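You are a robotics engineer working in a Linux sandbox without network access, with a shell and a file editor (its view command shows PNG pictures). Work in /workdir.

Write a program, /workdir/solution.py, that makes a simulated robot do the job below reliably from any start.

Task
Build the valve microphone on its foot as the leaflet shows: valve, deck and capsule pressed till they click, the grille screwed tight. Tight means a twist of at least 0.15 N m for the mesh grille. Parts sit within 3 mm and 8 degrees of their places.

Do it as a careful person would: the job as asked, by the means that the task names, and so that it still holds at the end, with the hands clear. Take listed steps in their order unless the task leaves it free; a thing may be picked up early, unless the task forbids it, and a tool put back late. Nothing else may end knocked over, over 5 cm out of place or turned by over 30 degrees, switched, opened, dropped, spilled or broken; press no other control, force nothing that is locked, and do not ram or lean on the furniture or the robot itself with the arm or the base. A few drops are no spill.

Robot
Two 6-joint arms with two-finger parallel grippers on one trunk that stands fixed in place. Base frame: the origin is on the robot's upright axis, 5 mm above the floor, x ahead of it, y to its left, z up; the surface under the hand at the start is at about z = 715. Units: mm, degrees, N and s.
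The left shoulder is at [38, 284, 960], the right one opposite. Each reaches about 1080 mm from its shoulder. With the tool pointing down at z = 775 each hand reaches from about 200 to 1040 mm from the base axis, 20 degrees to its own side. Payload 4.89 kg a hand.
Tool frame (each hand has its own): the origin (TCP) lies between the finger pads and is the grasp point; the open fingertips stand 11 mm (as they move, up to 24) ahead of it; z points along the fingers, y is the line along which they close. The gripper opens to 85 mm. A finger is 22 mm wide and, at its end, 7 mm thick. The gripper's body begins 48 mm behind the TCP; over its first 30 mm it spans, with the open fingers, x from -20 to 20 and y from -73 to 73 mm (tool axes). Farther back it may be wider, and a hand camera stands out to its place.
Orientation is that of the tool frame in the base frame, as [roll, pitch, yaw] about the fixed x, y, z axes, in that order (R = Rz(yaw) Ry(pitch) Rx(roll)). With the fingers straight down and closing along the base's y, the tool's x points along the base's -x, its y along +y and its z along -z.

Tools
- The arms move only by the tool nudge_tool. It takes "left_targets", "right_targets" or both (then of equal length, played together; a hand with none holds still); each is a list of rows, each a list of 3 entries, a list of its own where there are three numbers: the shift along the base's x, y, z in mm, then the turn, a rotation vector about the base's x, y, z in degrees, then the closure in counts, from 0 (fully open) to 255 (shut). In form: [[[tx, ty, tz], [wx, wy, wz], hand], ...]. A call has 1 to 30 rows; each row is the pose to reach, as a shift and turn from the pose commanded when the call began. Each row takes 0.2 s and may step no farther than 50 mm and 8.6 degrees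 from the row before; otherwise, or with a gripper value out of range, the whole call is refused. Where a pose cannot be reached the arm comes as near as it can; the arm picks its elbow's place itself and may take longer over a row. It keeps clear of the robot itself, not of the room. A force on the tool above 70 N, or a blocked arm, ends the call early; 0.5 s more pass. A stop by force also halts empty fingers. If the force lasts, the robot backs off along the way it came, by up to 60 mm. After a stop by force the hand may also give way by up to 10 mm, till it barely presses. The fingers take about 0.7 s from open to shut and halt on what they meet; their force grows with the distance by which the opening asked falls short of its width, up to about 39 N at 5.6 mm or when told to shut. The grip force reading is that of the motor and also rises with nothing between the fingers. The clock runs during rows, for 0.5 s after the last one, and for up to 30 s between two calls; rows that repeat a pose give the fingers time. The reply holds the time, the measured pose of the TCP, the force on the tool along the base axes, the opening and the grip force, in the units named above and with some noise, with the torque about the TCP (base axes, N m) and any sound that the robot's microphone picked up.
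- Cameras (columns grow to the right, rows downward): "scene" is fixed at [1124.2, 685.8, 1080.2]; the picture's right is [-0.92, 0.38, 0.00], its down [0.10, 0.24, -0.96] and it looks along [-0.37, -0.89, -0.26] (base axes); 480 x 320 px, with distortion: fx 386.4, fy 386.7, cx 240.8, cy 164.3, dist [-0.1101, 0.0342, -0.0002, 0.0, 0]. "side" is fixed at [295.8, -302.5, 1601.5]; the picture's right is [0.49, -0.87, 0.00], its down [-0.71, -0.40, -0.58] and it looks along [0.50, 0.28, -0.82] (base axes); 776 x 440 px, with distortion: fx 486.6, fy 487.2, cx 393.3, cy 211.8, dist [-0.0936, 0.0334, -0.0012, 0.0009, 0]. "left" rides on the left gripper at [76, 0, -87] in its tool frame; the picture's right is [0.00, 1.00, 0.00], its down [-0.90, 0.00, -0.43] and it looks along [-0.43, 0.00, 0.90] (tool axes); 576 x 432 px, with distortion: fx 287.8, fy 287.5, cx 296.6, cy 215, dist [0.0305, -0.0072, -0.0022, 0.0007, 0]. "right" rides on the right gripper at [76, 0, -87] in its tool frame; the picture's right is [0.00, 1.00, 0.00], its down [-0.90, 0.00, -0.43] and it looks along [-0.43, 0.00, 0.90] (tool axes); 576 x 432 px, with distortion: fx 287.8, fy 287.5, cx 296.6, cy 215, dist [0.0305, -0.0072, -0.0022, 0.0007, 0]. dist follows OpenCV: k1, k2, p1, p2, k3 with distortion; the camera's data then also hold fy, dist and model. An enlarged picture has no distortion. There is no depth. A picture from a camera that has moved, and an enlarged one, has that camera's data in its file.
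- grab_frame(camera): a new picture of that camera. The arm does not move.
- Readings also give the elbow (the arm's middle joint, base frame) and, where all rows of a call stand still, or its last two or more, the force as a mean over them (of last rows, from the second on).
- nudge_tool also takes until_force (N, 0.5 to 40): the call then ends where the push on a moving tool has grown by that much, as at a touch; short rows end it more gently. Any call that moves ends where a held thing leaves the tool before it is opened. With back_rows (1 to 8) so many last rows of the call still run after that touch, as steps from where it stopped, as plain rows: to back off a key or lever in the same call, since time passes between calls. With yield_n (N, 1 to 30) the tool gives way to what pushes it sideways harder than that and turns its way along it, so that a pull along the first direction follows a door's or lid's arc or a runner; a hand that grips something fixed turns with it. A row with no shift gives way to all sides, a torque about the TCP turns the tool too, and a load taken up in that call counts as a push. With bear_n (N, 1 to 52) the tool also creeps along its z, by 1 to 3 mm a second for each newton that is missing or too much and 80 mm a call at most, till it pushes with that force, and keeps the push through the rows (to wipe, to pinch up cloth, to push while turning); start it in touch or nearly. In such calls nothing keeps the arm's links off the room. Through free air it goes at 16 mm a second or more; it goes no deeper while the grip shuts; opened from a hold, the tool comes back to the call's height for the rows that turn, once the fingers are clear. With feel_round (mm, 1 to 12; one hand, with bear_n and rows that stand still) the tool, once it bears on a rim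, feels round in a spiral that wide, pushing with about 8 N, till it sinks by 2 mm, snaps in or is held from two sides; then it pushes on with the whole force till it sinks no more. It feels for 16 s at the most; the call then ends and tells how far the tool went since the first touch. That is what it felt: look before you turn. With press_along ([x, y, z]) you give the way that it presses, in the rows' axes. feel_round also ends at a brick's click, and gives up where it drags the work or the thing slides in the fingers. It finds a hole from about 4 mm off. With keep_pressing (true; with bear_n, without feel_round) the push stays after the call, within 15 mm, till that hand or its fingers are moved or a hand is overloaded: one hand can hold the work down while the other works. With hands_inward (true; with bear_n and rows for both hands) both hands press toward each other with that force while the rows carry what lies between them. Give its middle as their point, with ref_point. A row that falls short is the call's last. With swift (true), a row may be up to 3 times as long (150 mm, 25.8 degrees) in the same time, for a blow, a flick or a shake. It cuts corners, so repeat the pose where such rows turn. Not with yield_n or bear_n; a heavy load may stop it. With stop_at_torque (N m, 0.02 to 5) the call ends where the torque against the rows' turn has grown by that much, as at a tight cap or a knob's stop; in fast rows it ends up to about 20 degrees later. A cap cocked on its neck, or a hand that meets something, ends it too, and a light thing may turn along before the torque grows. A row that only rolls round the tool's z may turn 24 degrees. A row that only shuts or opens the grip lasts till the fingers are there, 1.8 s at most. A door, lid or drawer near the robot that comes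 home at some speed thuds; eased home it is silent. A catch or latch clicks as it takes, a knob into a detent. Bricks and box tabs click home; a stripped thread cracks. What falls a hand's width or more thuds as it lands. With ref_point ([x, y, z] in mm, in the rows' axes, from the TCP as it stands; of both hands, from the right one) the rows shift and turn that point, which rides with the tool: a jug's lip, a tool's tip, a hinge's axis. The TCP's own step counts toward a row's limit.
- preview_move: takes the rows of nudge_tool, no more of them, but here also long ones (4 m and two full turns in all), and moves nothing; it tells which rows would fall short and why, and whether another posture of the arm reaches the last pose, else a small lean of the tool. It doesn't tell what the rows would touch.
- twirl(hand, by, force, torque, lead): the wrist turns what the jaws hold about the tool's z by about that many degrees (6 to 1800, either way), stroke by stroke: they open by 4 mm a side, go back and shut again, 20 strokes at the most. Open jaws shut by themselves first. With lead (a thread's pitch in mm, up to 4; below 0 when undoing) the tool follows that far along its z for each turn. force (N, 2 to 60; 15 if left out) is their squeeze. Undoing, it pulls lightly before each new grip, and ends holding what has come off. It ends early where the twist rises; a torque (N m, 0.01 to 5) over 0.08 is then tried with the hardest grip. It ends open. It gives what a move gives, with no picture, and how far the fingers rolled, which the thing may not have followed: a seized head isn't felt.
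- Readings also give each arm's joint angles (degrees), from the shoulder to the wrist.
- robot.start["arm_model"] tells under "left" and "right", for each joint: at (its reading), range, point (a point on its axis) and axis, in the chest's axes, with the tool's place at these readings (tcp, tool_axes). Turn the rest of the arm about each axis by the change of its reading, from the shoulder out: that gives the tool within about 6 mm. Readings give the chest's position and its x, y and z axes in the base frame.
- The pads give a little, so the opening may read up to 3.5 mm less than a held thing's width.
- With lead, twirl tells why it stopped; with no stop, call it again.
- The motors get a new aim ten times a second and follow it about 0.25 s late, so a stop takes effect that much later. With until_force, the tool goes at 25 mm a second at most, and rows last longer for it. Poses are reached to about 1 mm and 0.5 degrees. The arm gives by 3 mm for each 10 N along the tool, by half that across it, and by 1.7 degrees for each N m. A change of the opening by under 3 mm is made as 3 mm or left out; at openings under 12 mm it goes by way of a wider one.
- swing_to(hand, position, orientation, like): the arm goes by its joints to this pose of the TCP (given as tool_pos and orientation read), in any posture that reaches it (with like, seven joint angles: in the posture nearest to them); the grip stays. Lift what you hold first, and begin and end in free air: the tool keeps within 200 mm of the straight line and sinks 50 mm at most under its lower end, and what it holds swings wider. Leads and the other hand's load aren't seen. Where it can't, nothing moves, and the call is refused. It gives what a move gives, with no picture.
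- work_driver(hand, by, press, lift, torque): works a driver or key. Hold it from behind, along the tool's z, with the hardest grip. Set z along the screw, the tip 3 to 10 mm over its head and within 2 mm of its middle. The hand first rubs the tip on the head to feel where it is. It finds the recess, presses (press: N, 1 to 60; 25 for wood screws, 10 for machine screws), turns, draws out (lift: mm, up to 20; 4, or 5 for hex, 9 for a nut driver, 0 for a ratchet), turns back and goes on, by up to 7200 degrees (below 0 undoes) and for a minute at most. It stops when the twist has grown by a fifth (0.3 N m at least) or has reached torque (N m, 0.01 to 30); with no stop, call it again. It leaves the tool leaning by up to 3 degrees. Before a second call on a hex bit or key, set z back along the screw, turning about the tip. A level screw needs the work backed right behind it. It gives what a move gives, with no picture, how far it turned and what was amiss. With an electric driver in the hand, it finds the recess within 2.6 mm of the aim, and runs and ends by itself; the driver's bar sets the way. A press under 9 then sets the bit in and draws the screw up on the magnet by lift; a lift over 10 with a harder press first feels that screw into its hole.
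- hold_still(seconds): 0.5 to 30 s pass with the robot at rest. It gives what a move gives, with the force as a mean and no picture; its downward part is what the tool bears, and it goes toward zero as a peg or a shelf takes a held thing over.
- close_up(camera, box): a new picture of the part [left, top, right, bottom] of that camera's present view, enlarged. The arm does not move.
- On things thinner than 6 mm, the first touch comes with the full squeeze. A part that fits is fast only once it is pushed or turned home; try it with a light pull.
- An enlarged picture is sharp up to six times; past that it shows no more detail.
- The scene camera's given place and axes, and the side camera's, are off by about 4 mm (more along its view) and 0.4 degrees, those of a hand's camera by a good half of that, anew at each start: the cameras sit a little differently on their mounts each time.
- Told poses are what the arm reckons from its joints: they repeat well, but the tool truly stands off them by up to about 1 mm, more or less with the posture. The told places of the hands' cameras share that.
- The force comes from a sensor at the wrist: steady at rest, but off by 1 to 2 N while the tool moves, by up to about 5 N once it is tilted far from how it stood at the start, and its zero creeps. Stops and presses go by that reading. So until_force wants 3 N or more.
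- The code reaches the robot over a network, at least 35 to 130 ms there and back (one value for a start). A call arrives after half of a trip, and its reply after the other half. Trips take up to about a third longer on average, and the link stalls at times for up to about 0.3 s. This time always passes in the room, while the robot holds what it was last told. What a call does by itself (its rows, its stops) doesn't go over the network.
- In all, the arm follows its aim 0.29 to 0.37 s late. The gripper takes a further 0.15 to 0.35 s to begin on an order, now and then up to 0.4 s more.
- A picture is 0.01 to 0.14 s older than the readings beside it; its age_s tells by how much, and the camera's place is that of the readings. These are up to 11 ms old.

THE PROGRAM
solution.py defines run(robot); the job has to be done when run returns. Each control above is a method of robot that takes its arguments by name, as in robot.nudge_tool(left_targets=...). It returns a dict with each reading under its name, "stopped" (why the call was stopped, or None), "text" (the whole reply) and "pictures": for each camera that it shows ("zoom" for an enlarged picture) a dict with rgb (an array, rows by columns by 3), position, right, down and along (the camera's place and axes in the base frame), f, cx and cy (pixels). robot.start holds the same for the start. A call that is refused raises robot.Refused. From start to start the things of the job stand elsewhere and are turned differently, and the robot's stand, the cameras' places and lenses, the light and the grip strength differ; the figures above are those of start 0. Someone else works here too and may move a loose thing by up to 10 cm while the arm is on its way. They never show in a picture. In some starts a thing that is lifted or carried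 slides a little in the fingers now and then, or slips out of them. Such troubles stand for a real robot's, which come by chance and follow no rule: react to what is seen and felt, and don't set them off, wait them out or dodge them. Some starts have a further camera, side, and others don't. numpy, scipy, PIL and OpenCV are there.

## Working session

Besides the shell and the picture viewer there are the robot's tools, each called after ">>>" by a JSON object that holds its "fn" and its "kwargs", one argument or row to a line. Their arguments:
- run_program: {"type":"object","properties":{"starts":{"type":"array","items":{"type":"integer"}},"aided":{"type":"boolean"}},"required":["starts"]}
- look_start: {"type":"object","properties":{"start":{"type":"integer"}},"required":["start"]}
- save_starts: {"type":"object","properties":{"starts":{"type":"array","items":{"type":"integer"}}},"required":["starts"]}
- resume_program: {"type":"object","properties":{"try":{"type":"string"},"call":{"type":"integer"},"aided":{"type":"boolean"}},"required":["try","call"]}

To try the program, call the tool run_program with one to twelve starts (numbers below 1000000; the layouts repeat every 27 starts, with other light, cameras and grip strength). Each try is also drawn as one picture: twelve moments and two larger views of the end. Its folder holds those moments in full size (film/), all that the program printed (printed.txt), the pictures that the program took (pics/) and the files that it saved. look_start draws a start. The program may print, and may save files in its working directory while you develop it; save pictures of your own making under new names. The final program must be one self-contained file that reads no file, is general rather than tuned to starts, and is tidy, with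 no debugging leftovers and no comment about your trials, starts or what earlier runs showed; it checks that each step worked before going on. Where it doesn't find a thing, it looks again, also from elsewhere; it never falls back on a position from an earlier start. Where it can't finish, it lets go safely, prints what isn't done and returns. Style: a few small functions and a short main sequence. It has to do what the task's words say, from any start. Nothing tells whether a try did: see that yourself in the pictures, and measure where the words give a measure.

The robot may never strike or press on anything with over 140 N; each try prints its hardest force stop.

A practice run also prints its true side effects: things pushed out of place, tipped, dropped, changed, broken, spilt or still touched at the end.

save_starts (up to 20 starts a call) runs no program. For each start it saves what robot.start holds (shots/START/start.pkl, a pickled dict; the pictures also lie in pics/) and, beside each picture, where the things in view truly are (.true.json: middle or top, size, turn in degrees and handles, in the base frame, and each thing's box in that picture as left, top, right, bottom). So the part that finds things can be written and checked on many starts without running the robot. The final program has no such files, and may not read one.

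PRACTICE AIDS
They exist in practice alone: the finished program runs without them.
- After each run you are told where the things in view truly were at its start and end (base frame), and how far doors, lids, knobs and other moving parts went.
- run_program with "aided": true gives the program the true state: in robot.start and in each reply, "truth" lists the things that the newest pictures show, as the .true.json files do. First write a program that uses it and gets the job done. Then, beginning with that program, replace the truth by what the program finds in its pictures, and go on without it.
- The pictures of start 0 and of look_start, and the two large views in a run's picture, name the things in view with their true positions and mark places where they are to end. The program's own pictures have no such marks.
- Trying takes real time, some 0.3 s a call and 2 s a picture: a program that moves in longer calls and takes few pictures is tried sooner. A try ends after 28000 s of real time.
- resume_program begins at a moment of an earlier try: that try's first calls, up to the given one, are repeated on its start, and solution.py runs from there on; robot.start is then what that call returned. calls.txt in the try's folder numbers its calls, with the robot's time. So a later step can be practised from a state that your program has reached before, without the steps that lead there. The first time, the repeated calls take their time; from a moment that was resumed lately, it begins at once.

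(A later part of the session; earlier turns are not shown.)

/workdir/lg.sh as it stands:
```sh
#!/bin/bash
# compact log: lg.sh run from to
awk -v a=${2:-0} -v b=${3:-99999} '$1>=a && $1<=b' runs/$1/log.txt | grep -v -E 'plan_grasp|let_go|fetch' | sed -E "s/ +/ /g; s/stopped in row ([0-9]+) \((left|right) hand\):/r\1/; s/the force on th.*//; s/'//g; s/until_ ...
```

```bash
cd /workdir; cat src/p6*.py
```

```text
# ---------------------------------------------------------------- finding things

UPRIGHT = [turn()]
LEANING = [turn(z=angle) @ turn(y=tilt) for tilt in (15, 30, 162) for angle in range(0, 360, 45)]
TOPPLED = [turn(y=180)] + [turn(z=angle) @ turn(y=90) for angle in range(0, 360, 24)]

# Hue, how far it may be off, and the least and the most saturation.
COLOURS = {'can': (18, 18, 0.4, 1), 'card': (120, 45, 0.2, 1), 'capsule': (220, 25, 0.4, 1), 'deck': (42, 17, 0.25, 1),
           'ring': (0, 16, 0.45, 1), 'foam': (22, 18, 0.55, 1), 'tube': (35, 25, 0.1, 0.6), 'grille': (25, 35, 0, 0.7),
           'valve': (0, 180, 0, 0.4), 'holder': (0, 180, 0, 0.4)}


def grid(half, spacing):
    """Level shifts in a square."""
    steps = np.arange(-half, half + 1e-6, spacing)
    return np.stack(np.meshgrid(steps, steps, [0]), -1).reshape(-1, 3)


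def placed(part, pose):
    part = copy.copy(part)
    part.pose = pose
    return part


def slide(part, views, moves=np.zeros((1, 3)), hiders=()):
    """The part after the move with which it matches the views best.

    Its score tells how well its edges match on average, its evidence how many of them match.
    """
    total, count = np.zeros(len(moves)), 0
    for view in views:
        if view.shows(view.pixels(apply(inv(view.pose), part.middle[None])))[0]:
            edges = visible_edges(part, view, hiders, most=170 if len(moves) > 20 else 999)
            if len(edges) > 10:
                total, count = total + view.match(part.pose, edges, moves), count + len(edges)
    part = placed(part, shift(*moves[total.argmax()]) @ part.pose)
    part.score, part.evidence = total.max() / (count + 80), total.max() - 0.25 * count
    return part


def best(parts, count):
    return sorted(parts, key=lambda part: -part.score)[:count]


def best_apart(parts, count, gap):
    """The best of the parts, no two of them within the gap."""
    chosen = []
    for part in best(parts, None):
        if len(chosen) < count and all(norm(part.middle - other.middle) > gap for other in chosen):
            chosen.append(part)
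    return chosen


def spun(part, views, hiders=(), angles=range(0, 180, 6)):
    """A part with two rods or holes, turned about its axis to match the views."""
    part = copy.copy(part)
    part.spin_known = True
    return max((slide(placed(part, part.pose @ turn(z=angle)), views, grid(1.5, 1.5), hiders)
                for angle in angles), key=lambda fit: fit.evidence)


def likely_feet(views, places):
    """Fits of the foot, of any size, near these places, the likeliest first."""
    moves, feet = np.vstack([grid(40, 3.2) + UP * z for z in (-5, 3)]), []
    for foot in best([slide(placed(foot, frame(place)), views, moves)
                      for foot in [Part('foot', size) for size in (0.94, 1, 1.06)] for place in places], 12):
        foot = spun(foot, views)
        locate(foot, views, [5, 5, 8, 0.1, 0.1, 8, 4], width=85, reaches=(4, 3, 2, 1.4, 1, 0.7))
        pose = foot.pose @ shift(z=-foot.swell * foot.height / 200)
        feet.append(slide(Part('foot', foot.size * (1 + foot.swell / 100), pose), views))
    return best_apart(feet, 6, 10)


def find_board(foot, views):
    """The pose of the middle of the board under the foot, and half its length and width."""
    distances = np.arange(70, 330)
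    rim = np.array([((x, y, 0), (0, 1, 0)) for x in (-6, 0) for y in range(-80, 81, 5)], float)
    lines = np.array([sum(view.match(pose @ shift(150), rim, np.outer(distances - 150, pose[:3, 0])) for view in views)
                      for pose in (foot.pose @ turn(z=angle) for angle in range(360))]).reshape(4, 90, -1)
    angle = lines.max(2).sum(0).argmax()
    ahead, back = distances[lines[:, angle].argmax(1)].reshape(2, 2)
    half = (ahead + back) / 2
    return foot.pose @ turn(z=angle) @ shift(*(ahead - back) / 2) @ turn(z=90 * half.argmax()), np.sort(half)[::-1]


def hue_share(part, views):
    """How much of the part's surface shows the colour that it should have."""
    hue, tolerance, least, most = COLOURS[part.name]
    samples = []
    for view in views:
        pixels = view.pixels(apply(inv(view.pose) @ part.pose, part.rim * (0.9, 0.9, 0.96) + UP * 0.02 * part.height))
        u, v = pixels[view.shows(pixels)].astype(int).T
        samples += list(view.rgb[v, u])
    h, s, _ = cv2.cvtColor(np.float32([samples + [(0, 0, 0)]]) / 255, cv2.COLOR_RGB2HSV)[0].T
    return np.mean((abs((h - hue + 180) % 360 - 180) <= tolerance) & (s >= least) & (s <= most))


def guesses(world, part, views, places, postures, moves):
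    """For each place and posture, the best match of the part as it would rest nearby."""
    foot, others = world.foot, world.others(part)
    for place in places:
        spots = place + moves
        spots[:, 2] = world.level(spots) + 14 * (norm((spots - foot.middle)[:, :2], axis=1) < foot.radius)
        for other in others:
            spots = spots[norm((spots - other.middle)[:, :2], axis=1) > (25 if other is foot else other.radius + 5)]
        for posture in postures if len(spots) else ():
            pose = frame(axes=world.board[0][:3, :3]) @ posture @ shift(z=-part.height / 2)
            pose = shift(*place[:2], world.table - apply(pose, part.rim)[:, 2].min()) @ pose
            yield slide(placed(part, pose), views, spots - (*place[:2], world.table), others if len(places) < 5 else ())


def perched(world, part, views):
    """The best matches of the part over its seat: upright on the foot's axis, and cocked."""
    seat, middle, heights = seats(world, part)[0], shift(z=part.height / 2), np.outer(np.arange(0, 100, 1.5), UP)
    around = (heights[:, None] + grid(9, 1.8)).reshape(-1, 3)
    cocked = [slide(placed(part, seat @ middle @ lean @ inv(middle)), views, around, [world.foot])
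              for lean in LEANING[:8]]
    return [slide(placed(part, seat), views, heights, [world.foot]), *best(cocked, 1)]


def rated(fit, views, others):
    """The fit, refined; its score weighs its edges, its colour, and how many of the views bear it out."""
    support = locate(fit, views, [4, 4, 3, 8, 8, 0.01, 0.3], fit.pose[:3, :3], others, 85, reaches=(2, 1.3, 0.8, 0.5))
    sights = sum(len(visible_edges(fit, view, others, 85)) > 10 for view in views)
    fit = slide(fit, views, hiders=others)
    fit.score += 0.3 * min(hue_share(fit, views), 0.4) + support * sights / (sights + 1)
    return fit


def likeliest(world, part, views, places, postures, count):
    """Seek the part in these postures round the places, then in all postures at so many spots where it may be."""
    rough = best_apart(guesses(world, part, views, places, postures, grid(49, 2.8)), count, 20)
    postures = UPRIGHT + LEANING + TOPPLED + [turn(z=12) @ posture for posture in TOPPLED[1:]]
    fits = perched(world, part, views) if part.name == world.to_do[0] else []
    for rank, guess in enumerate(rough):
        fits += best(guesses(world, part, views, [guess.middle], postures, grid(16, 2)), max(8 - rank, 3))
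    fits = [rated(fit, views, world.others(part)) for fit in fits]
    return max(fits, key=lambda fit: (fit.score > best(fits, 1)[0].score - 0.06, fit.evidence))


def recognise(world, names, views, places, least):
    """Seek these parts round the places, and enter those that score at least so much."""
    for postures, count, enough in ((UPRIGHT, 2, 1.1), (UPRIGHT + LEANING[8:16:2] + TOPPLED, 24, least)):
        def seek(name):
            return likeliest(world, Part(name, world.size), views, places, postures, count)
        fits = [seek(name) for name in names if name not in world.parts]
        while fits and best(fits, 1)[0].score > enough:
            fit, *fits = best(fits, len(fits))
            if any(norm((fit.middle - other.middle)[:2]) < other.radius for other in world.others(fit)[1:]):
                fits.append(seek(fit.name))
            else:
                world.parts[fit.name] = fit
```

```bash
cd /workdir; cat src/p9*.py
```

```text
# ---------------------------------------------------------------- handling the parts

def fit_nearby(part, views, others):
    """The part as the views show it, at most two centimetres from where it was thought to be."""
    poses = [shift(*part.middle) @ turn(z=angle) @ shift(*-part.middle) @ part.pose for angle in (0, -5, 5)]
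    fit = best([slide(placed(part, pose), views, grid(18, 1.2), others) for pose in poses], 1)[0]
    fit.swell = 0
    locate(fit, views, [4, 4, 3, 3, 3, 0.01, 1], fit.pose[:3, :3], others, 85, slack=5, reaches=(1.3, 0.8, 0.5, 0.3))
    return fit


def close_views(world, arm, part):
    """Two views of a loose part; only one if they are too alike to tell its distance."""
    views = (views_of(world, arm, part.middle, part.reach + 16, (200, 260), 2, 20)
             or views_of(world, arm, part.middle, part.reach + 16, (330, 400), 2, 12))
    sights = [unit(view.pose[:3, 3] - part.middle) for view in views]
    return views if len(views) > 1 and norm(sights[0] - sights[1]) > 0.14 else views[-1:]


def examine(world, arm, part):
    """Measure a loose part from close by; gives it as it is, and the views."""
    others, spin_known, part.spin_known = world.others(part), part.spin_known, False
    arm.open_to(85)
    views = close_views(world, arm, part)
    fits = [way for start in both_ways(part) for way in both_ways(fit_nearby(start, views, others))]
    part = max((slide(fit, views, hiders=others) for fit in fits), key=lambda fit: fit.evidence)
    if abs(part.pose[2, 2]) > 0.999:
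        upright = turn(*np.degrees(np.cross(part.pose[:3, 2], UP)) * np.sign(part.pose[2, 2]))
        part.pose = shift(*part.middle) @ upright @ shift(*-part.middle) @ part.pose
    spread = [1, 1, 1, sway(part), sway(part), 0.01, 0.5]
    if locate(part, views, spread, part.pose[:3, :3], others, 85) < 0.38 or abs(part.swell) > 4.5:
        raise Lost('the %s is not where it was' % part.name)
    if part.name == 'card':
        part = keyed(part, views, others)
    elif spin_known and part.pose[2, 2] > 0.999:
        part.spin_known = True
    else:
        part.pose = part.pose @ turn(z=bearing(part.pose[2, :3]))
    world.parts[part.name] = part
    return part, views


def both_ways(part):
    """The part, and the part turned end for end, unless it lies on its side as a hand has put it."""
    laid = part.handled and abs(part.pose[2, 2]) < 0.3
    return [part] if laid else [part, placed(part, part.pose @ end_for_end(part))]


def sway(part):
    """By how many degrees a loose part's axis may be off: not at all if it stands squarely."""
    return 0.01 if abs(part.pose[2, 2]) > 0.9999 else 0.5


def keyed(part, views, hiders=()):
    """The part, turned so that its two holes lie as the views show them."""
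    part = spun(part, views, hiders, range(0, 180, 2))
    locate(part, views, [0.5, 0.5, 0.5, sway(part), sway(part), 4, 0.01], part.pose[:3, :3], hiders)
    return part


def pick(world, arm, part, grip, views, final):
    """Take the part with this grip, after a last look, and lift it."""
    arm.opening = min(grip.width + OPENING, 85)
    arm.open_to(arm.opening)
    travel(world, arm, part.pose @ grip.pose @ shift(z=-STANDOFF))
    last, others = arm.look(part.middle, part.reach + 10), world.others(part)
    spread = [1, 1, 1, sway(part), sway(part), 2 if part.name == 'card' else 0.01, 0.7]
    if locate(copy.copy(part), [last], spread, part.pose[:3, :3], others, arm.width, slack=2) < 0.33:
        raise Lost('the %s has been moved' % part.name)
    locate(part, views + [last], spread, part.pose[:3, :3], others, arm.width)
    arm.go(part.pose @ grip.pose @ shift(z=-25), until_force=8)
    arm.go(part.pose @ grip.pose, mm=2.5, until_force=6)
    if norm((part.pose @ grip.pose - arm.pose)[:3, 3]) > 3:
        raise Trouble('the hand does not get to the %s' % part.name)
    held = inv(arm.pose) @ part.pose
    held[1, 3] -= apply(held, grip.pose[None, :3, 3] * UP)[0, 1]
    arm.open_to(grip.width - 8 if part.name == 'foam' else 0)
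    if abs(arm.width + 2 - grip.width) > 4.5 and part.name != 'foam':
        raise Lost('the fingers missed the %s' % part.name)
    part.pose, part.handled = arm.pose @ held, True
    world.uses[grip.kind] += 1
    if final:
        check_hold(arm, part, others, spin=0.01, swell=0.5)
    arm.part, arm.held = part, inv(arm.pose) @ part.pose
    lift(world, arm)


def lift(world, arm):
    """Raise the held part till it is free; let go if it holds fast."""
    name = arm.part.name
    if arm.move(shift(z=headroom(world, arm.part, arm.part.pose)) @ arm.pose, mm=5, until_force=6)['stopped']:
        let_go(arm)
        raise Lost('the %s does not come free' % name)


def slipped(arm, part, views):
    """The best match of the held part, if it has slid or swung between the pads."""
    moves = grid(21, 1.4) @ arm.pose[:3, [0, 2, 1]].T
    poses = [arm.pose @ turn(y=angle) @ inv(arm.pose) @ part.pose for angle in range(-24, 25, 4)]
    return max((slide(placed(part, pose), views, moves) for pose in poses), key=lambda fit: fit.evidence)


def fit_in_hand(arm, part, views, hiders, spin, swell):
    """The held part as the views show it, and their support; only clear signs make it slid or turned far."""
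    across, axis, fit = arm.pose[:3, 1], part.pose[:3, 2], copy.copy(part)
    axes = Rotation.from_matrix(np.c_[np.cross(across, axis), across, axis]).as_matrix()
    spread = [0.6, 0.5, 0.6, 0.1, 1, spin, swell]
    support = locate(fit, views, spread, axes, hiders, arm.width, slack=1.5)
    slid = slipped(arm, part, views)
    rival = locate(slid, views, [2, 0.5, 2, 0.3, 4, spin, swell], axes, width=arm.width,
                   reaches=(2, 1.3, 0.8, 0.5, 0.3, 0.2))
    near, far = (norm(difference(part.pose, each.pose), axis=1) @ (0.01, 0.015) for each in (fit, slid))
    if rival > support + np.clip(0.06 + far - near, 0.03, 0.2):
        fit, support = slid, rival
    if spin > 1:
        turned = spun(fit, views, angles=range(-36, 37, 2))
        if turned.evidence > slide(fit, views).evidence + 8:
            return turned, locate(turned, views, spread, axes, width=arm.width)
    return fit, support


def check_hold(arm, part, hiders=(), spin=2, swell=0.1):
    """See how the part now sits between the fingers; of the squeezed foam, only that it is there."""
    views = [arm.look(part.middle, part.reach + 9)]
    if part.name == 'foam':
        fit, support = part, hue_share(part, views)
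    else:
        fit, support = fit_in_hand(arm, part, views, hiders, spin if part.name == 'card' else 0.01, swell)
    if support < 0.28:
        raise Lost('the %s does not sit in the fingers as it should' % part.name)
    part.pose, part.swell, arm.held = fit.pose, fit.swell, inv(arm.pose) @ fit.pose


def let_go(arm):
    """Open the fingers a little and draw them back."""
    arm.part = None
    arm.open_to(arm.opening)
    arm.go(arm.pose @ shift(z=-STANDOFF), mm=15)


def best_turn(world, arm, goals):
    """Of these poses for the held part, the one with the most room for the arm."""
    rise = headroom(world, arm.part, goals[0])
    poses = np.array(goals) @ inv(arm.held)
    costs = awkwardness(world, arm, poses, arm.width + 2, rise) + outlook(world, arm.part, np.array(goals))
    if costs.min() >= NEVER:
        raise NoWay('the %s cannot be put there with this grip' % arm.part.name)
    return goals[np.argmin(costs + 0.2 * norm(poses[:, :3, 0] - arm.pose[:3, 0], axis=1))]


def set_down(world, arm):
    """Put the held part on a free spot: upright if the grip allows, else on its side."""
    part, pads_level = arm.part, turn(z=-bearing(arm.held[2 if abs(arm.held[2, 2]) < 0.7 else 0, :3]))
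    for tilts in (*rests(part), (180,)):
        with contextlib.suppress(NoWay):
            goals = np.vstack([spins(stand) for stand in stands(world, arm, part, tilts)])
            goal = best_turn(world, arm, goals @ pads_level)
            travel(world, arm, shift(z=45) @ goal @ inv(arm.held))
            arm.move(shift(z=8) @ goal @ inv(arm.held), mm=5, until_force=4)
            arm.move(shift(z=-8) @ goal @ inv(arm.held), mm=1.5, until_force=3)
            return let_go(arm)
    raise NoWay('there is no place to put the %s down' % part.name)


def show_underside(world, arm):
    """Let the other hand's camera find the holes under the held deck."""
    viewer, deck = world.partner(arm), arm.part
    poses = [frame((x, 30 * arm.side + y, world.table + z)) @ turn(z=-yaw * arm.side) @ turn(y=-tilt) @ DOWN
             for z in (230, 280) for y in (0, 100) for x in (560, 480) for yaw, tilt in ((90, 60), (70, 70))]
    poses = [pose for pose in poses if world.clearance(arm, joints_for(arm.side, pose[None]))[0] > 30]
    for _ in visit(world, arm, poses):
        spots = viewpoints(world, viewer, deck.middle, (260, 310), 999, (50, 60, 70, 80), (0,), 25)
        spots.sort(key=lambda pose: unit((pose @ viewer.eye)[:3, 3] - deck.middle) @ deck.pose[:3, 2])
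        for _ in visit(world, viewer, spots[:6:2]):
            views, fit = [viewer.look(deck.middle, deck.reach + 14)], copy.copy(deck)
            if locate(fit, views, [4, 4, 4, 1, 1, 0.01, 0.5], fit.pose[:3, :3], slack=9) > 0.35:
                spin = turn(z=difference(deck.pose, keyed(fit, views).pose)[1] @ deck.pose[:3, 2])
                arm.held, deck.spin_known = arm.held @ spin, True
                return park(world, viewer, world.foot.middle)
        park(world, viewer, world.foot.middle)
    raise Trouble('the holes under the deck were not seen')


def plan_fetch(world, arms, part, reluctance):
    """The arm and the grip to take the part with, and whether it can be built in with that grip."""
    options = [(0, world.builder, None)] + [
        (reluctance * (k + 1) + 10 * (arm is not world.builder), arm, tilts)
        for k, tilts in enumerate(rests(part)) for arm in arms if k == 0 or part.pose[2, 2] < 0.5]
    cost, chosen = np.inf, (None, None, False)
    for extra, arm, tilts in options:
        if arm in arms and extra < cost:
            grip = plan_grasp(world, arm, part, stands(world, arm, part, tilts) if tilts else seats(world, part))
            if grip and grip.cost + extra < cost:
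                cost, chosen = grip.cost + extra, (arm, grip, not tilts)
    return chosen


def choose_arm(world, part, reluctance):
    """The arm that is to take the part, or None. If neither has room, less is allowed for the blur of the clutter."""
    for daring in (0, 20, 30, 40):
        world.daring = daring
        armless = copy.copy(world)
        armless.arms = []
        arm, _, _ = plan_fetch(armless, [world.builder, world.partner(world.builder)], part, reluctance)
        if arm:
            return arm
    return None


def fetch(world, name, may_clear=True):
    """End with the part in the building hand, held so that it can be built in; turn or pass it over if need be."""
    for reluctance in (25, 30, 40, 60, 120, 240):
        arm = choose_arm(world, world.parts[name], reluctance)
        if not arm:
            if may_clear and make_room(world, world.parts[name]):
                continue
            break
        park(world, world.partner(arm), world.parts[name].middle)
        part, views = examine(world, arm, world.parts[name])
        _, grip, final = plan_fetch(world, [arm], part, reluctance)
        if grip:
            pick(world, arm, part, grip, views, final)
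            if final:
                return
            set_down(world, arm)
    raise Lost('the %s cannot be gripped where it seems to be' % name)


def make_room(world, part):
    """Move the loose part that lies nearest to this one to a free spot; tells whether any was in the way."""
    gap, name = min([(part.distance(apply(other.pose, other.rim)).min(), other.name)
                     for other in world.others(part) if other.name in SEATS], default=(NEVER, None))
    if gap < 50:
        fetch(world, name, may_clear=False)
        set_down(world, world.builder)
    return gap < 50


# ---------------------------------------------------------------- building

# How far above its seat a part may stand before it is pressed or screwed home.
PROUD = collections.defaultdict(float, valve=7.3, deck=2.5, capsule=2.5, grille=6.5, foam=35)
CLICK_FORCES, GENTLE_FORCES = (12, 20, 28, 36, 44) + (52,) * 10, (7,)
TOLERANCE, SLIDE, SNUG, TIGHT, THREAD, STROKE_STEP = 2.5, 4, 0.075, 0.15, 1400, 8


def check_foot(world, arm, part):
    """Measure the foot under this part, from where the hand stands; tells whether it is still about in its place."""
    foot = copy.copy(world.foot)
    foot.pose = shift(z=world.level(foot.middle[None])[0] - foot.pose[2, 3]) @ foot.pose
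    views = [arm.look(foot.pose[:3, 3] + UP * 0.45 * foot.height, 0.9 * foot.reach)]
    there = locate(foot, views, [2, 2, 0.15, 0.01, 0.01, 2, 0.3], hiders=[part], width=arm.width, slack=6,
                   reaches=(1.3, 0.8, 0.5, 0.3, 0.2)) > 0.45
    if there:
        world.parts['foot'] = foot
    return there


def lower(world, arm, spin, wary):
    """Bring the held part over its seat and down, if wary only with the foot in sight; tells whether it got there."""
    name, proud = arm.part.name, max(PROUD[arm.part.name], TOLERANCE)
    height, guided = np.array(SEATS[name]) * world.size
    goals = [pose for seat in seats(world, arm.part) for pose in spins(seat)[::HALF_TURN if name in KEYED else 1]]
    seat, held = turn(z=spin) @ inv(world.foot.pose) @ best_turn(world, arm, goals), arm.held

    def tool(above):
        return world.foot.pose @ shift(z=above) @ seat @ inv(arm.held)
    travel(world, arm, tool(world.foot.height - height + 20))
    for above in sorted({world.foot.height + 12, guided + 6}, reverse=True):
        arm.ease(tool(above - height), until_force=5)
        check_hold(arm, arm.part)
        if (not check_foot(world, arm, arm.part) and wary) or norm(difference(held, arm.held)[1]) > 8:
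            return False
    arm.go(tool(guided - height + 3))
    arm.move(tool(proud - 7.5 if name == 'foam' else -6), mm=2.5, until_force=4)
    for feel in (0, 0, 1.5, 2.5):
        if arm.pose[2, 3] > tool(proud)[2, 3]:
            if feel:
                arm.bear([arm.pose] * 3, 9, feel_round=feel)
            deeper = shift(z=(tool(-12) - arm.pose)[2, 3]) @ arm.pose
            arm.move(deeper, mm=2.5, until_force=17 if name == 'valve' else 9)
    *aside, above = (arm.pose - tool(0))[:3, 3]
    return -4.5 < above < proud and norm(aside) < 4


def guide_foam(arm):
    """Let the squeezed foam become round again, and guide it down between the fingers so that it does not cock."""
    foam, arm.part = arm.part, None
    arm.open_to(2 * foam.radius - 2)
    arm.move(shift(z=-21) @ arm.pose, mm=2.5, until_force=4)


def peel_off(arm):
    """Open by steps while the hand sinks, so that a pad that clings cannot lift the part off."""
    width, arm.part = arm.width, None
    for gap in (3, 8, 14, 22):
        arm.opening = width + gap
        arm.open_to(arm.opening, sink=1.6)


def insert(world, arm):
    """Put the held part on the foot and let go of it."""
    part = arm.part
    for attempt, spin in enumerate((0, 0, 4, -4)):
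        if lower(world, arm, spin, wary=not attempt):
            break
        lift(world, arm)
        if not check_foot(world, arm, part):
            seek_foot(world, arm)
    else:
        raise Trouble('the %s does not go into its place' % part.name)
    if part.name == 'foam':
        guide_foam(arm)
    elif part.name in ('deck', 'grille'):
        peel_off(arm)
    let_go(arm)
    if not check_seat(world, arm, part, PROUD[part.name] + TOLERANCE):
        raise Trouble('the %s sits askew' % part.name)


def above_seat(world, part):
    """How far above its seat the part stands; NEVER unless it is upright on the foot's axis."""
    middle = shift(z=part.height / 2)
    offsets = [inv(seat @ middle) @ part.pose @ middle for seat in seats(world, part)]
    return min(abs(o[2, 3]) if norm(o[:2, 3]) < 3 and o[2, 2] > 0.99 else NEVER for o in offsets)


def check_seat(world, arm, part, allowed):
    """Tell whether a part on the foot stands at most so far above its seat; in doubt, look from more sides."""
    views, heights = [arm.look(part.middle, part.reach + 20)], np.outer(np.arange(-PROUD[part.name] - 4, 8, 0.7), UP)
    for doubt in (1, 0):
        if not doubt:
            views += views_of(world, arm, part.middle, part.reach + 20, (220, 280), 2, 20)
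            if not check_foot(world, arm, part):
                seek_foot(world, arm)
        fits = [slide(way, views, heights, [world.foot]) for way in (both_ways(part) if part.name == 'can' else [part])]
        fit = max(fits, key=lambda fit: fit.evidence)
        support = locate(fit, views, [0.5, 0.5, 3, 0.5, 0.5, 0.01, 0.2], hiders=[world.foot], width=arm.width, slack=2)
        if support > 0.4 + 0.18 * doubt and above_seat(world, fit) < allowed - doubt:
            break
    if support <= 0.4:
        raise Lost('the %s is not on the foot' % part.name)
    part.pose = fit.pose
    return above_seat(world, part) < allowed


def push(arm, goal, forces):
    """Push down along the upright line through the goal, harder and then rocking, till it clicks; then ease off."""
    for k, force in enumerate(forces):
        rock = 0.25 * max(k - 6, 0) * turn(z=90 * k)[:3, 0]
        arm.bear([shift(*rock + UP * (arm.pose - goal)[2, 3]) @ goal] * 10, force)
        if arm.clicks_owed <= 0 or (goal - arm.pose)[2, 3] > 10:
            break
    arm.bear([arm.pose] * 10, 5)


def press(world, arm, part, forces):
    """Push on the part's top with the shut fingers."""
    top = SEATS[part.name][0] * part.size + part.height
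    options = [(3 * cost + extra, pose) for *tilt, cost in TILTS[:9]
               for poses in [spins(world.foot.pose) @ pads_at(top + 1, 0, *tilt)]
               for pose, extra in zip(poses, awkwardness(world, arm, poses, 0, 40, [part.name], back=0)
                                      + 0.2 * norm(poses[:, :3, 0] - arm.pose[:3, 0], axis=1))]
    cost, goal = min(options, key=lambda option: option[0])
    if cost >= NEVER:
        raise NoWay('there is no room to press the %s' % part.name)
    arm.open_to(0)
    travel(world, arm, shift(z=PROUD[part.name] + 20) @ goal)
    arm.move(shift(z=-8) @ goal, mm=2.5, until_force=4)
    push(arm, goal, forces)
    arm.go(shift(z=35) @ goal, mm=10)
    arm.open_to(60)


def plan_stroke(world, arm, grille):
    """The tool poses of as long a clockwise stroke on the grille's upper end as the arm can make."""
    axis, width = seats(world, grille)[0], 2 * grille.radius
    axis[:2, 3] = grille.pose[:2, 3]
    turns = np.array([turn(z=-angle) for angle in range(0, 600, STROKE_STEP)])
    for *tilt, _ in TILTS:
        poses = axis @ turns @ pads_at(34 * grille.size, width, *tilt)
        free = awkwardness(world, arm, poses, 85 - OPENING, 30, [grille.name]) < 15
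        runs = [[pose for pose, _ in run] for usable, run in itertools.groupby(zip(poses, free), lambda pair: pair[1])
                if usable]
        if runs and len(max(runs, key=len)) > 7:
            return max(runs, key=len)[:26]
    raise NoWay('there is no room to turn the grille')


def strokes(world, arm, grille, degrees):
    """Bring the hand over the grille, again and again, to turn it so far clockwise; yields the stroke's poses."""
    stroke, arm.opening = plan_stroke(world, arm, grille)[::np.sign(degrees)], 85
    travel(world, arm, stroke[0] @ shift(z=-STANDOFF))
    for _ in range(0, abs(degrees), STROKE_STEP * (len(stroke) - 1)):
        reached = np.argmin([norm(difference(arm.pose, pose)[1]) for pose in stroke])
        unhindered(arm.follow(shift(z=30) @ stroke[reached::-1]))
        yield stroke


def at_height(arm, poses):
    """The poses, brought to just under the height at which the tool stands."""
    return shift(z=(arm.pose - poses[0])[2, 3] - 1) @ poses


@contextlib.contextmanager
def pinching(arm, grille, pose, squeeze=85):
    """Hold the grille for a while from this tool pose, with the opening so much under its width."""
    arm.open_to(85)
    arm.go(pose, mm=4, until_force=6)
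    arm.open_to(2 * grille.radius - squeeze)
    if abs(arm.width + 2 - 2 * grille.radius) > 4.5:
        raise Lost('the fingers missed the grille')
    yield
    arm.open_to(85)


def wind_up(arm, stroke, zero):
    """Turn in small steps till the twist is well above what is asked, or the hold gives; gives the torques read."""
    twists = [TIGHT]
    steps = (pose for pair in zip(stroke, stroke[1:])
             for pose in between(*pair, degrees=1.2 if twists[-1] > SNUG else STROKE_STEP / 2 + 1))
    for pose in steps:
        unhindered(arm.bear(at_height(arm, [pose] * 3), 14 if max(twists[-3:]) > SNUG else 7))
        twists.append(arm.torque[2] - zero)
        firm = min(twists[-4:]) > 1.6 * TIGHT or twists[-1] > 2 * TIGHT
        if firm or arm.clicks_owed > 0 or (pose - arm.pose)[2, 3] > SLIDE:
            break
    return zero + np.array(twists[1:])


def tighten(arm, grille, stroke, squeeze):
    """One stroke with the grille between the fingers; tells how it then sits."""
    zero = arm.torque[2]
    with pinching(arm, grille, stroke[0], squeeze):
        torques = wind_up(arm, stroke, zero)
        slid = (stroke[0] - arm.pose)[2, 3] > SLIDE
    twists = torques - arm.torque[2]
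    if twists[-1] > 1.55 * TIGHT:
        return 'tight'
    return 'snug' if twists.max() > SNUG or slid else 'loose'


def run_down(arm, grille, stroke):
    """One stroke with the fingertips on top, since a grip may pry the deck loose; tells how the grille then sits."""
    arm.open_to(1.3 * grille.radius)
    zero = arm.torque[2]
    if not arm.move(shift(z=6) @ stroke[0], mm=2.5, until_force=4)['stopped']:
        raise Lost('the fingers missed the grille')
    arm.bear([arm.pose] * 5, 12)
    stopped = arm.bear(at_height(arm, stroke[1:]), 12, stop_at_torque=1.25 * SNUG)['stopped']
    torque = zero + 1.6 * SNUG if stopped else arm.torque[2]
    arm.move(shift(z=20) @ arm.pose)
    return 'snug' if torque - arm.torque[2] > SNUG else 'loose'


def screw(world, arm, grille):
    """Run the grille down and tighten it with no more squeeze than it takes; bearing down keeps the foot still."""
    state, squeeze = 'loose', 3.5
    for k, stroke in enumerate(strokes(world, arm, grille, 3 * THREAD)):
        overdue = (k - 3) * STROKE_STEP * len(stroke) > THREAD
        if state == 'loose' and not overdue:
            state = run_down(arm, grille, stroke)
        else:
            state = tighten(arm, grille, stroke if state == 'loose' else stroke[:6], squeeze)
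            squeeze *= 1.7 if state == 'snug' else 1
        if state == 'tight' or arm.clicks_owed > 0:
            break
    else:
        raise Trouble('the grille does not get tight')
    let_go(arm)
    if arm.clicks_owed > 0:
        reseat_deck(world, arm, grille)
        raise Trouble('the deck came loose under the grille')


def reseat_deck(world, arm, grille):
    """Undo the grille and push the deck home with it; the deck does not click while the thread holds."""
    for stroke in strokes(world, arm, grille, -THREAD):
        with pinching(arm, grille, stroke[0]):
            arm.bear(at_height(arm, stroke), 12)
    with pinching(arm, grille, arm.pose):
        push(arm, arm.pose, CLICK_FORCES[:6])
    let_go(arm)
    if arm.clicks_owed > 0:
        press(world, arm, grille, CLICK_FORCES[:6])


def build_in(world, name):
    """Do one step of the leaflet."""
    arm = world.builder
    if name not in world.parts:
        raise Lost('the %s has not been found' % name)
    if above_seat(world, world.parts[name]) >= PROUD[name] + TOLERANCE:
        fetch(world, name)
        arm.clicks_owed = max(arm.clicks_owed, int(name in CLICKING))
        if name == 'deck':
            show_underside(world, arm)
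        park(world, world.partner(arm), world.foot.middle)
        insert(world, arm)
    part = world.parts[name]
    if name == 'grille':
        screw(world, arm, part)
    elif arm.clicks_owed > 0 or above_seat(world, part) >= TOLERANCE:
        press(world, arm, part, CLICK_FORCES if name in CLICKING else GENTLE_FORCES)
    if not (check_seat(world, arm, part, TOLERANCE) or name in CLICKING) or arm.clicks_owed > 0:
        raise Trouble('the %s did not go home' % name)
    world.parts['foot'] = Part('foot', world.size, world.foot.pose, (*world.foot.built, world.parts.pop(name).name))


# ---------------------------------------------------------------- the job

# A measurement that has nothing to work on ends in a ValueError or an IndexError.
SETBACKS = (Trouble, ValueError, IndexError)


def empty_hands(world):
    """Put down what a hand still holds, and open it."""
    for arm in world.arms:
        if arm.part:
            lift(world, arm)
            set_down(world, arm)
        elif arm.closure:
            let_go(arm)
        arm.open_to(85)


def insist(world, task, *names):
    """Do a task; after a mishap, free the hands, seek what was lost and begin again."""
    mishap, lost = None, False
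    for attempt in range(9):
        try:
            if mishap:
                empty_hands(world)
            if names and attempt % 3 == 2:
                lost = True
                seek_foot(world, world.builder)
            if names and lost and not find_parts(world, names):
                raise Lost('the %s is nowhere to be seen' % names)
            lost = False
            return task(world, *names)
        except SETBACKS as trouble:
            print('Mishap:', trouble)
            mishap, lost = trouble, lost or isinstance(trouble, Lost)
            world.mishaps += [arm.pose for arm in world.arms]
    raise mishap


def withdraw(world):
    empty_hands(world)
    for arm in world.arms if world.parts else ():
        park(world, arm, world.foot.middle)


def run(robot):
    world = World([Arm(robot, name) for name in SIDES])
    try:
        insist(world, survey)
        for name in SEATS:
            insist(world, build_in, name)
    except SETBACKS as trouble:
        print('Stopped, because %s. Not built in: %s.' % (trouble, ', '.join(world.to_do)))
    with contextlib.suppress(*SETBACKS):
        insist(world, withdraw)
```

```bash
cd /workdir; W=170 ./lg.sh 104_start133 478 622 | cut -c1-170 | head -170
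```

```text
 478 818.7 check_seat left grille 9.00
 479 818.7 fit#184 check_seat grille 1 0.67 [-0.24 0.42 0.52] [-0.01 0.15 -0.] sw -0.40
 479 818.7 screw left grille
 483 825.7 > l {uf: 4} [861.7,-26.3,939.2] F [0.0,-0.9,1.3] M [0.11,0.06,0.02] w 31.9 r8 
 484 827.3 > l {bear_n: 12} [861.6,-26.4,938.8] F [0.0,-0.4,11.8] M [0.09,0.17,0.0] w 31.9 
 485 829.4 > l {bear_n: 12,stop_at_torque: 0.09375} [862.6,-25.6,938.6] F [0.4,-1.8,12.7] M [0.16,0.08,0.02] w 31.9 
 489 835.6 > l {uf: 4} [862.2,-26.7,939.0] F [-0.3,-0.4,1.1] M [0.07,0.03,0.01] w 31.9 r8 
 490 837.2 > l {bear_n: 12} [862.2,-26.8,938.6] F [-0.3,-0.7,11.8] M [0.11,0.03,0.02] w 31.9 
 491 839.7 > l {bear_n: 12,stop_at_torque: 0.09375} [862.5,-25.8,938.7] F [-0.8,-1.2,11.8] M [0.21,-0.06,0.04] w 31.9 
 495 845.8 > l {uf: 4} [861.6,-25.8,939.0] F [-0.5,-0.5,1.7] M [0.04,-0.01,0.01] w 31.9 r8 
 496 847.5 > l {bear_n: 12} [861.4,-26.0,938.5] F [-0.2,-0.2,11.9] M [0.02,0.06,-0.01] w 31.9 
 497 849.5 > l {bear_n: 12,stop_at_torque: 0.09375} [862.6,-25.5,938.4] F [-1.9,0.0,10.9] M [0.07,0.15,0.03] w 31.9 
 501 855.8 > l {uf: 4} [862.1,-26.8,938.9] F [-0.4,-0.3,1.5] M [0.06,0.03,0.01] w 31.6 r8 
 502 857.4 > l {bear_n: 12} [862.0,-26.8,938.5] F [-0.5,-0.3,11.1] M [0.1,0.09,0.02] w 31.9 
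 503 859.5 > l {bear_n: 12,stop_at_torque: 0.09375} [862.3,-26.0,938.2] F [-0.6,-0.8,12.6] M [0.15,0.11,0.03] w 31.9 
 507 865.7 > l {uf: 4} [861.9,-25.8,938.7] F [-0.3,-0.7,1.8] M [0.07,0.02,0.02] w 31.9 r8 
 508 867.4 > l {bear_n: 12} [861.7,-25.9,938.3] F [-0.4,0.1,12.3] M [0.06,0.12,0.01] w 31.9 
 509 869.4 > l {bear_n: 12,stop_at_torque: 0.09375} [862.6,-25.7,938.2] F [0.4,-0.9,11.9] M [0.07,0.05,0.03] w 32.4 
 513 875.6 > l {uf: 4} [861.9,-26.5,938.4] F [0.2,-0.7,1.3] M [0.1,0.13,0.0] w 31.9 r9 
 514 877.3 > l {bear_n: 12} [861.7,-26.5,938.0] F [0.2,-0.6,12.0] M [0.11,0.1,-0.01] w 31.9 
 515 880.5 > l {bear_n: 12,stop_at_torque: 0.09375} [862.5,-25.7,937.8] F [-0.4,-0.6,12.5] M [0.12,0.06,0.02] w 31.9 
 519 886.6 > l {uf: 4} [861.4,-26.6,938.4] F [-0.1,-0.6,1.7] M [0.09,0.06,0.0] w 31.9 r8 
 520 888.2 > l {bear_n: 12} [861.3,-26.7,937.9] F [0.0,-0.2,11.2] M [0.03,0.03,0.0] w 32.4 
 521 890.7 > l {bear_n: 12,stop_at_torque: 0.09375} [862.4,-25.3,937.6] F [0.2,-1.8,11.7] M [0.2,-0.02,0.04] w 32.4 
 525 896.9 > l {uf: 4} [862.3,-26.7,938.2] F [-0.7,-1.4,1.3] M [0.22,0.02,0.03] w 31.9 r9 
 526 898.5 > l {bear_n: 12} [862.2,-26.7,937.8] F [-0.1,-0.5,10.6] M [0.1,0.11,-0.01] w 31.9 
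 527 901.0 > l {bear_n: 12,stop_at_torque: 0.09375} [862.1,-26.0,937.7] F [2.8,-2.4,12.1] M [0.11,0.04,0.02] w 32.4 
 531 907.4 > l {uf: 4} [862.4,-26.3,938.0] F [-0.4,-0.3,1.5] M [0.04,0.02,-0.01] w 31.9 r9 
 532 909.0 > l {bear_n: 12} [862.2,-26.5,937.5] F [0.1,-0.4,11.1] M [0.04,0.1,-0.01] w 31.9 
 533 911.8 > l {bear_n: 12,stop_at_torque: 0.09375} [862.9,-25.9,937.5] F [0.2,-0.8,10.5] M [0.14,0.06,0.03] w 32.4 
 537 918.2 > l {uf: 4} [861.6,-26.6,937.8] F [-0.1,-0.6,1.5] M [0.11,0.08,0.02] w 31.9 r9 
 538 919.8 > l {bear_n: 12} [861.7,-26.3,937.4] F [-1.0,-1.4,11.7] M [0.02,0.12,0.02] w 31.9 
 539 921.8 > l {bear_n: 12,stop_at_torque: 0.09375} [862.1,-25.7,937.4] F [-0.3,-0.9,11.1] M [0.13,0.09,0.04] w 31.9 
 543 928.4 > l {uf: 4} [862.0,-26.2,938.0] F [-0.5,-0.6,1.7] M [0.12,0.0,0.02] w 31.6 r9 
 544 930.0 > l {bear_n: 12} [861.8,-26.3,937.6] F [-0.3,-0.6,12.8] M [0.09,0.02,0.02] w 31.9 
 545 932.4 > l {bear_n: 12,stop_at_torque: 0.09375} [862.4,-26.1,937.3] F [0.6,-0.7,10.8] M [0.06,0.12,0.01] w 32.4 
 549 938.8 > l {uf: 4} [861.6,-25.9,937.8] F [-0.5,-0.7,1.6] M [0.1,0.02,0.01] w 31.9 r10 the force on t
 550 940.4 > l {bear_n: 12} [861.6,-26.3,937.2] F [-0.6,0.2,12.5] M [0.01,0.05,-0.01] w 32.4 
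 551 942.8 > l {bear_n: 12,stop_at_torque: 0.09375} [862.8,-25.9,937.0] F [-0.3,-1.6,12.3] M [0.15,0.06,0.04] w 31.9 
 555 949.1 > l {uf: 4} [861.6,-26.4,937.3] F [0.6,-0.5,1.1] M [0.06,0.08,0.01] w 31.9 r9 
 556 950.7 > l {bear_n: 12} [861.8,-26.4,937.0] F [-1.4,-1.3,10.9] M [-0.03,0.11,-0.01] w 31.9 
 557 953.2 > l {bear_n: 12,stop_at_torque: 0.09375} [862.4,-25.7,936.8] F [-0.6,-0.9,13.0] M [0.15,0.05,0.03] w 32.4 
 561 959.3 > l {uf: 4} [862.0,-25.8,937.5] F [0.1,-0.6,0.9] M [0.1,0.06,0.02] w 31.9 r8 
 562 960.9 > l {bear_n: 12} [861.9,-26.4,936.6] F [-0.1,-0.6,11.2] M [0.09,0.06,0.01] w 31.9 
 563 963.2 > l {bear_n: 12,stop_at_torque: 0.09375} [862.4,-26.0,936.5] F [0.3,-0.9,12.5] M [0.08,0.08,0.02] w 32.4 
 567 969.6 > l {uf: 4} [861.8,-26.8,937.2] F [0.2,-1.2,1.1] M [0.13,0.09,0.03] w 31.9 r9 
 568 971.3 > l {bear_n: 12} [861.6,-26.4,936.8] F [-0.9,-1.7,11.4] M [-0.01,0.11,0.01] w 31.9 
 569 973.5 > l {bear_n: 12,stop_at_torque: 0.09375} [862.2,-25.5,936.6] F [0.6,-1.1,10.6] M [0.09,0.1,-0.02] w 32.4 
 573 980.0 > l {uf: 4} [861.9,-26.4,937.1] F [0.2,-1.0,0.7] M [0.16,0.06,0.04] w 31.6 r9 
 574 981.6 > l {bear_n: 12} [861.6,-26.3,936.6] F [0.0,-0.6,12.4] M [0.16,0.07,0.03] w 31.9 
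 575 983.7 > l {bear_n: 12,stop_at_torque: 0.09375} [862.2,-25.6,936.2] F [0.2,-1.0,10.5] M [0.1,0.06,0.02] w 31.9 
 579 990.1 > l {uf: 4} [862.7,-26.1,937.0] F [-0.2,-0.6,1.6] M [0.08,0.01,0.03] w 31.9 r9 
 580 991.7 > l {bear_n: 12} [862.6,-26.3,936.5] F [0.2,-0.3,11.6] M [0.01,0.11,0.0] w 31.9 
 581 994.1 > heard: pop l {bear_n: 12,stop_at_torque: 0.09375} [861.7,-25.1,936.0] F [-0.5,0.0,12.2] M [0.17,0.05,0.01] w 31.9 
 582 995.1 > heard: snap l {} [861.9,-25.4,949.3] F [0.0,-0.1,1.3] M [0.04,0.02,-0.02] w 31.6 
 585 1000.5 > l {uf: 4} [862.1,-26.5,936.4] F [-0.1,-0.4,1.9] M [0.07,0.08,0.02] w 31.9 r9 
 586 1002.2 > l {bear_n: 12} [862.0,-26.7,935.9] F [-0.2,-0.3,11.5] M [0.08,0.12,0.03] w 31.9 
 587 1004.2 > l {bear_n: 12,stop_at_torque: 0.09375} [862.3,-25.7,936.0] F [0.9,-1.2,11.8] M [0.09,0.02,0.04] w 32.4 
 591 1010.4 > l {uf: 4} [862.3,-25.9,936.8] F [0.4,-0.6,1.8] M [0.06,0.08,0.0] w 31.9 r9 
 592 1012.1 > l {bear_n: 12} [862.1,-26.6,936.1] F [2.7,-1.4,12.8] M [-0.02,0.09,-0.01] w 31.9 
 593 1014.9 > l {bear_n: 12,stop_at_torque: 0.09375} [862.3,-25.9,936.0] F [2.9,-4.6,10.9] M [0.04,0.05,0.01] w 32.4 
 597 1021.6 > l {uf: 4} [861.9,-27.3,936.4] F [-0.7,-0.4,1.9] M [0.09,0.02,0.02] w 31.9 r9 
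 598 1023.2 > l {bear_n: 12} [861.9,-27.1,935.9] F [0.0,-0.1,11.8] M [0.11,0.11,0.0] w 31.9 
 599 1025.2 > l {bear_n: 12,stop_at_torque: 0.09375} [862.4,-26.1,935.8] F [-0.1,-1.3,10.8] M [0.18,-0.03,0.01] w 31.9 
 603 1031.6 > l {uf: 4} [862.8,-26.4,936.3] F [-0.2,-0.5,1.5] M [0.11,0.06,0.01] w 31.9 r9 
 604 1033.3 > l {bear_n: 12} [862.5,-26.6,935.8] F [2.6,-2.0,11.7] M [0.08,0.08,0.02] w 31.9 
 605 1035.1 > l {bear_n: 12,stop_at_torque: 0.09375} [862.4,-26.6,936.0] F [0.1,-1.2,1.7] M [0.18,0.06,-0.01] w 31.9 r7 the torque grew by the amount asked; the commanded
 611 1044.9 > l {bear_n: 14} [861.2,-26.6,922.1] F [-1.8,-2.6,13.9] M [0.13,0.09,0.16] w 48.0 
 612 1046.7 > l {bear_n: 14} [861.6,-26.6,922.0] F [-3.8,-3.0,13.8] M [-0.15,0.16,0.16] w 47.5 
 613 1048.0 > heard: pop l {bear_n: 14} [862.4,-26.8,922.0] F [-2.9,-3.8,13.9] M [-0.05,0.06,0.04] w 47.5 
 614 1049.8 > heard: snap l {} [862.3,-26.7,922.1] F [0.0,-0.4,0.6] M [0.05,0.01,0.0] w 85.2 
 619 1056.0 > heard: pop l {bear_n: 14} [861.8,-25.9,921.8] F [-1.2,-0.2,14.2] M [0.09,0.12,0.13] w 48.0 
 622 1060.0 reseat_deck left grille
```

```bash
cd /workdir; cat t63.py; grep -n "def visible_edges" -A32 src/p3*.py; cat stub.py
```

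```text
from dev import *
w=pickle.load(open('runs/104_start140/w153.pkl','rb'));print(w.table)
views=[s.view for s in w.scans if s.view.pose[2,2]<-.5]
ims=[]
f=Part('foot',.958,frame((865,231.5,725))@turn(z=-136));f.spin_known=True
for v in views:
    im=(np.sqrt(v.rgb[...,::-1]/255)*255).astype('u1').copy()
    for q in v.trace(inv(v.pose)@f.pose,visible_edges(f,v,most=60))[0]: cv2.circle(im,tuple(np.round(q).astype(int).tolist()),0,(0,255,0),-1)
    ims.append(im);print(slide(f,[v],grid(6,1)).score)
cv2.imwrite('v/a.png',np.vstack([np.hstack(ims[:2]),np.hstack(ims[2:4])]))
places = grid(480, 80) + (780, 0, w.table + 14);places=places[abs(places[:, 0] - 780) < 250]
moves=np.vstack([grid(40, 3.2) + UP * z for z in (-5, 3)])
for k,g in enumerate(best([slide(placed(foot, frame(place)), views, moves) for foot in [Part('foot', size) for size in (0.94, 1, 1.06)] for place in places], 300)):
    if k<12 or norm(g.middle-f.middle)<25: print(k,g.pose[:3,3],g.size,round(g.score,3))
for g in likely_feet(views,places): print(g.middle,g.size,g.score)
129:def visible_edges(part, view, hiders=(), width=None, most=999):
130-    """The part's edges that neither the hiders nor the view's own fingers, at this opening, hide."""
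131-    eye = view.pose[:3, 3]
132-    edges = part.edges(apply(inv(part.pose), eye[None])[0], most)
133-    points = apply(part.pose, edges[:, 0])
134-    shown = view.shows(view.pixels(apply(inv(view.pose), points)), -20)
135-    for other in hiders:
136-        if other.name != part.name and behind(eye, part.middle[None], other.middle[None], other.reach + part.reach):
137-            shown &= ~other.hides(apply(inv(other.pose), points), apply(inv(other.pose), eye[None])[0])
138-    if width is not None:
139-        balls = hand_balls(round(width))[:-9]
140-        shown &= ~behind(eye, points, apply(view.tool, balls[:, :3]), balls[:, 3])
141-    return edges[shown]
142-
143-
144-def locate(part, views, spread, axes=np.eye(3), hiders=(), width=None, **search):
145-    """Correct the part's pose from the views; spread tells how far it may shift along and turn about the axes.
146-
147-    Gives the share of its edges that the pictures bear out.
148-    """
149-    pivot, start = frame(part.middle, axes), part.pose
150-    sights = [(view, visible_edges(part, view, hiders, width)) for view in views]
151-    sights = [sight for sight in sights if len(sight[1]) > 10]
152-    if not sights:
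153-        return 0
154-    cameras, rest = np.array([inv(view.pose) @ pivot for view, _ in sights]), inv(pivot) @ start
155-    x, found = align(sights, lambda x: cameras @ (step(x) @ grown(part.swell + x[6]) @ rest), spread, **search)
156-    part.pose, part.swell = pivot @ step(x) @ rest, part.swell + x[6]
157-    return found.mean()
158-
159-
160-def calibrate_by_pads(arm):
161-    """Find how the hand's camera truly sits, from the open fingers' pads."""
import sys;sys.path.insert(0,'/workdir')
from tr import run
```

```bash
cd /workdir; W=150 ./lg.sh 104_start133 606 2000 | grep -v "uf: 4" | grep -E "heard|reseat|screw|Mishap|bear_n: (14|7)|the torque grew" | cut -c1-140 | head -120; sed -n 1,40p runs/104_start133/printed.txt | cut -c1-150
```

```text
 611 1044.9 > l {bear_n: 14} [861.2,-26.6,922.1] F [-1.8,-2.6,13.9] M [0.13,0.09,0.16] w 48.0 
 612 1046.7 > l {bear_n: 14} [861.6,-26.6,922.0] F [-3.8,-3.0,13.8] M [-0.15,0.16,0.16] w 47.5 
 613 1048.0 > heard: pop l {bear_n: 14} [862.4,-26.8,922.0] F [-2.9,-3.8,13.9] M [-0.05,0.06,0.04] w 47.5 
 614 1049.8 > heard: snap l {} [862.3,-26.7,922.1] F [0.0,-0.4,0.6] M [0.05,0.01,0.0] w 85.2 
 619 1056.0 > heard: pop l {bear_n: 14} [861.8,-25.9,921.8] F [-1.2,-0.2,14.2] M [0.09,0.12,0.13] w 48.0 
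 622 1060.0 reseat_deck left grille
 748 1298.7 > heard: snap l {bear_n: 12} [862.1,-26.1,922.8] F [0.9,-0.9,13.0] M [0.17,0.17,-0.03] w 48.0 
 783 1360.5 screw left grille
 801 1390.4 > heard: pop l {bear_n: 12,stop_at_torque: 0.09375} [862.4,-25.6,938.1] F [-0.6,0.7,12.9] M [0.2,0.04,0.03] w 31.9 
 804 1394.3 reseat_deck left grille
 822 1426.6 > heard: snap l {bear_n: 12} [862.2,-26.4,921.9] F [0.1,-0.5,12.9] M [0.1,0.12,-0.04] w 48.0 
1051 1773.5 screw left grille
1177 2005.7 > l {bear_n: 12,stop_at_torque: 0.09375} [862.3,-26.3,935.6] F [0.8,-0.4,2.4] M [0.09,0.06,-0.04] w 31.9 r7 the torque grew by t
1183 2015.4 > heard: pop l {bear_n: 14} [861.8,-26.7,921.2] F [-2.6,-1.3,13.9] M [0.23,0.03,0.08] w 47.2 
1186 2019.5 reseat_deck left grille
1312 2255.5 > heard: snap l {bear_n: 12} [862.1,-27.4,922.1] F [2.3,-0.8,12.9] M [0.07,-0.01,-0.03] w 47.2 
1347 2317.2 screw left grille
1353 2325.8 > l {bear_n: 12,stop_at_torque: 0.09375} [862.4,-27.1,939.2] F [-0.5,-0.5,1.9] M [0.05,0.08,-0.02] w 31.9 r3 the torque grew by 
1359 2334.4 > heard: pop l {bear_n: 14} [861.8,-27.0,922.0] F [-1.7,-2.3,14.0] M [0.07,0.1,0.04] w 48.0 
1362 2338.8 reseat_deck left grille
1542 2682.0 screw left grille
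1551 2695.5 reseat_deck left grille
1557 2705.0 > heard: snap l {bear_n: 12} [861.5,-27.8,922.1] F [0.9,1.0,11.4] M [0.09,0.17,-0.04] w 47.2 
1799 3077.7 screw left grille
1859 3251.8 > heard: pop l {bear_n: 12,stop_at_torque: 0.09375} [862.9,-25.5,936.8] F [-1.1,-0.8,13.1] M [0.26,-0.03,0.0] w 31.9 
1862 3255.9 reseat_deck left grille
1922 3394.1 > heard: snap l {bear_n: 12} [862.6,-28.3,922.3] F [1.4,0.3,13.0] M [0.06,0.22,-0.02] w 48.0 
1951 3453.1 screw left grille
1981 3520.9 > l {bear_n: 12,stop_at_torque: 0.09375} [863.4,-26.4,938.8] F [-2.2,0.4,3.8] M [0.15,-0.02,-0.02] w 31.9 r13 the torque grew by
1987 3531.7 > heard: pop l {bear_n: 14} [862.2,-28.5,922.4] F [-0.7,0.8,13.2] M [0.1,0.16,0.01] w 47.5 
1990 3535.9 reseat_deck left grille
Mishap: the deck cannot be put there with this grip
Mishap: the deck came loose under the grille
Mishap: the deck came loose under the grille
Mishap: the deck came loose under the grille
Mishap: the deck came loose under the grille
Mishap: the deck came loose under the grille
Mishap: the deck came loose under the grille
Mishap: the deck came loose under the grille
Mishap: the deck came loose under the grille
EXC RuntimeError('too many mishaps')
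built 7 t 4132.2 real 5477 tube@402 gril@431 MB 287
```

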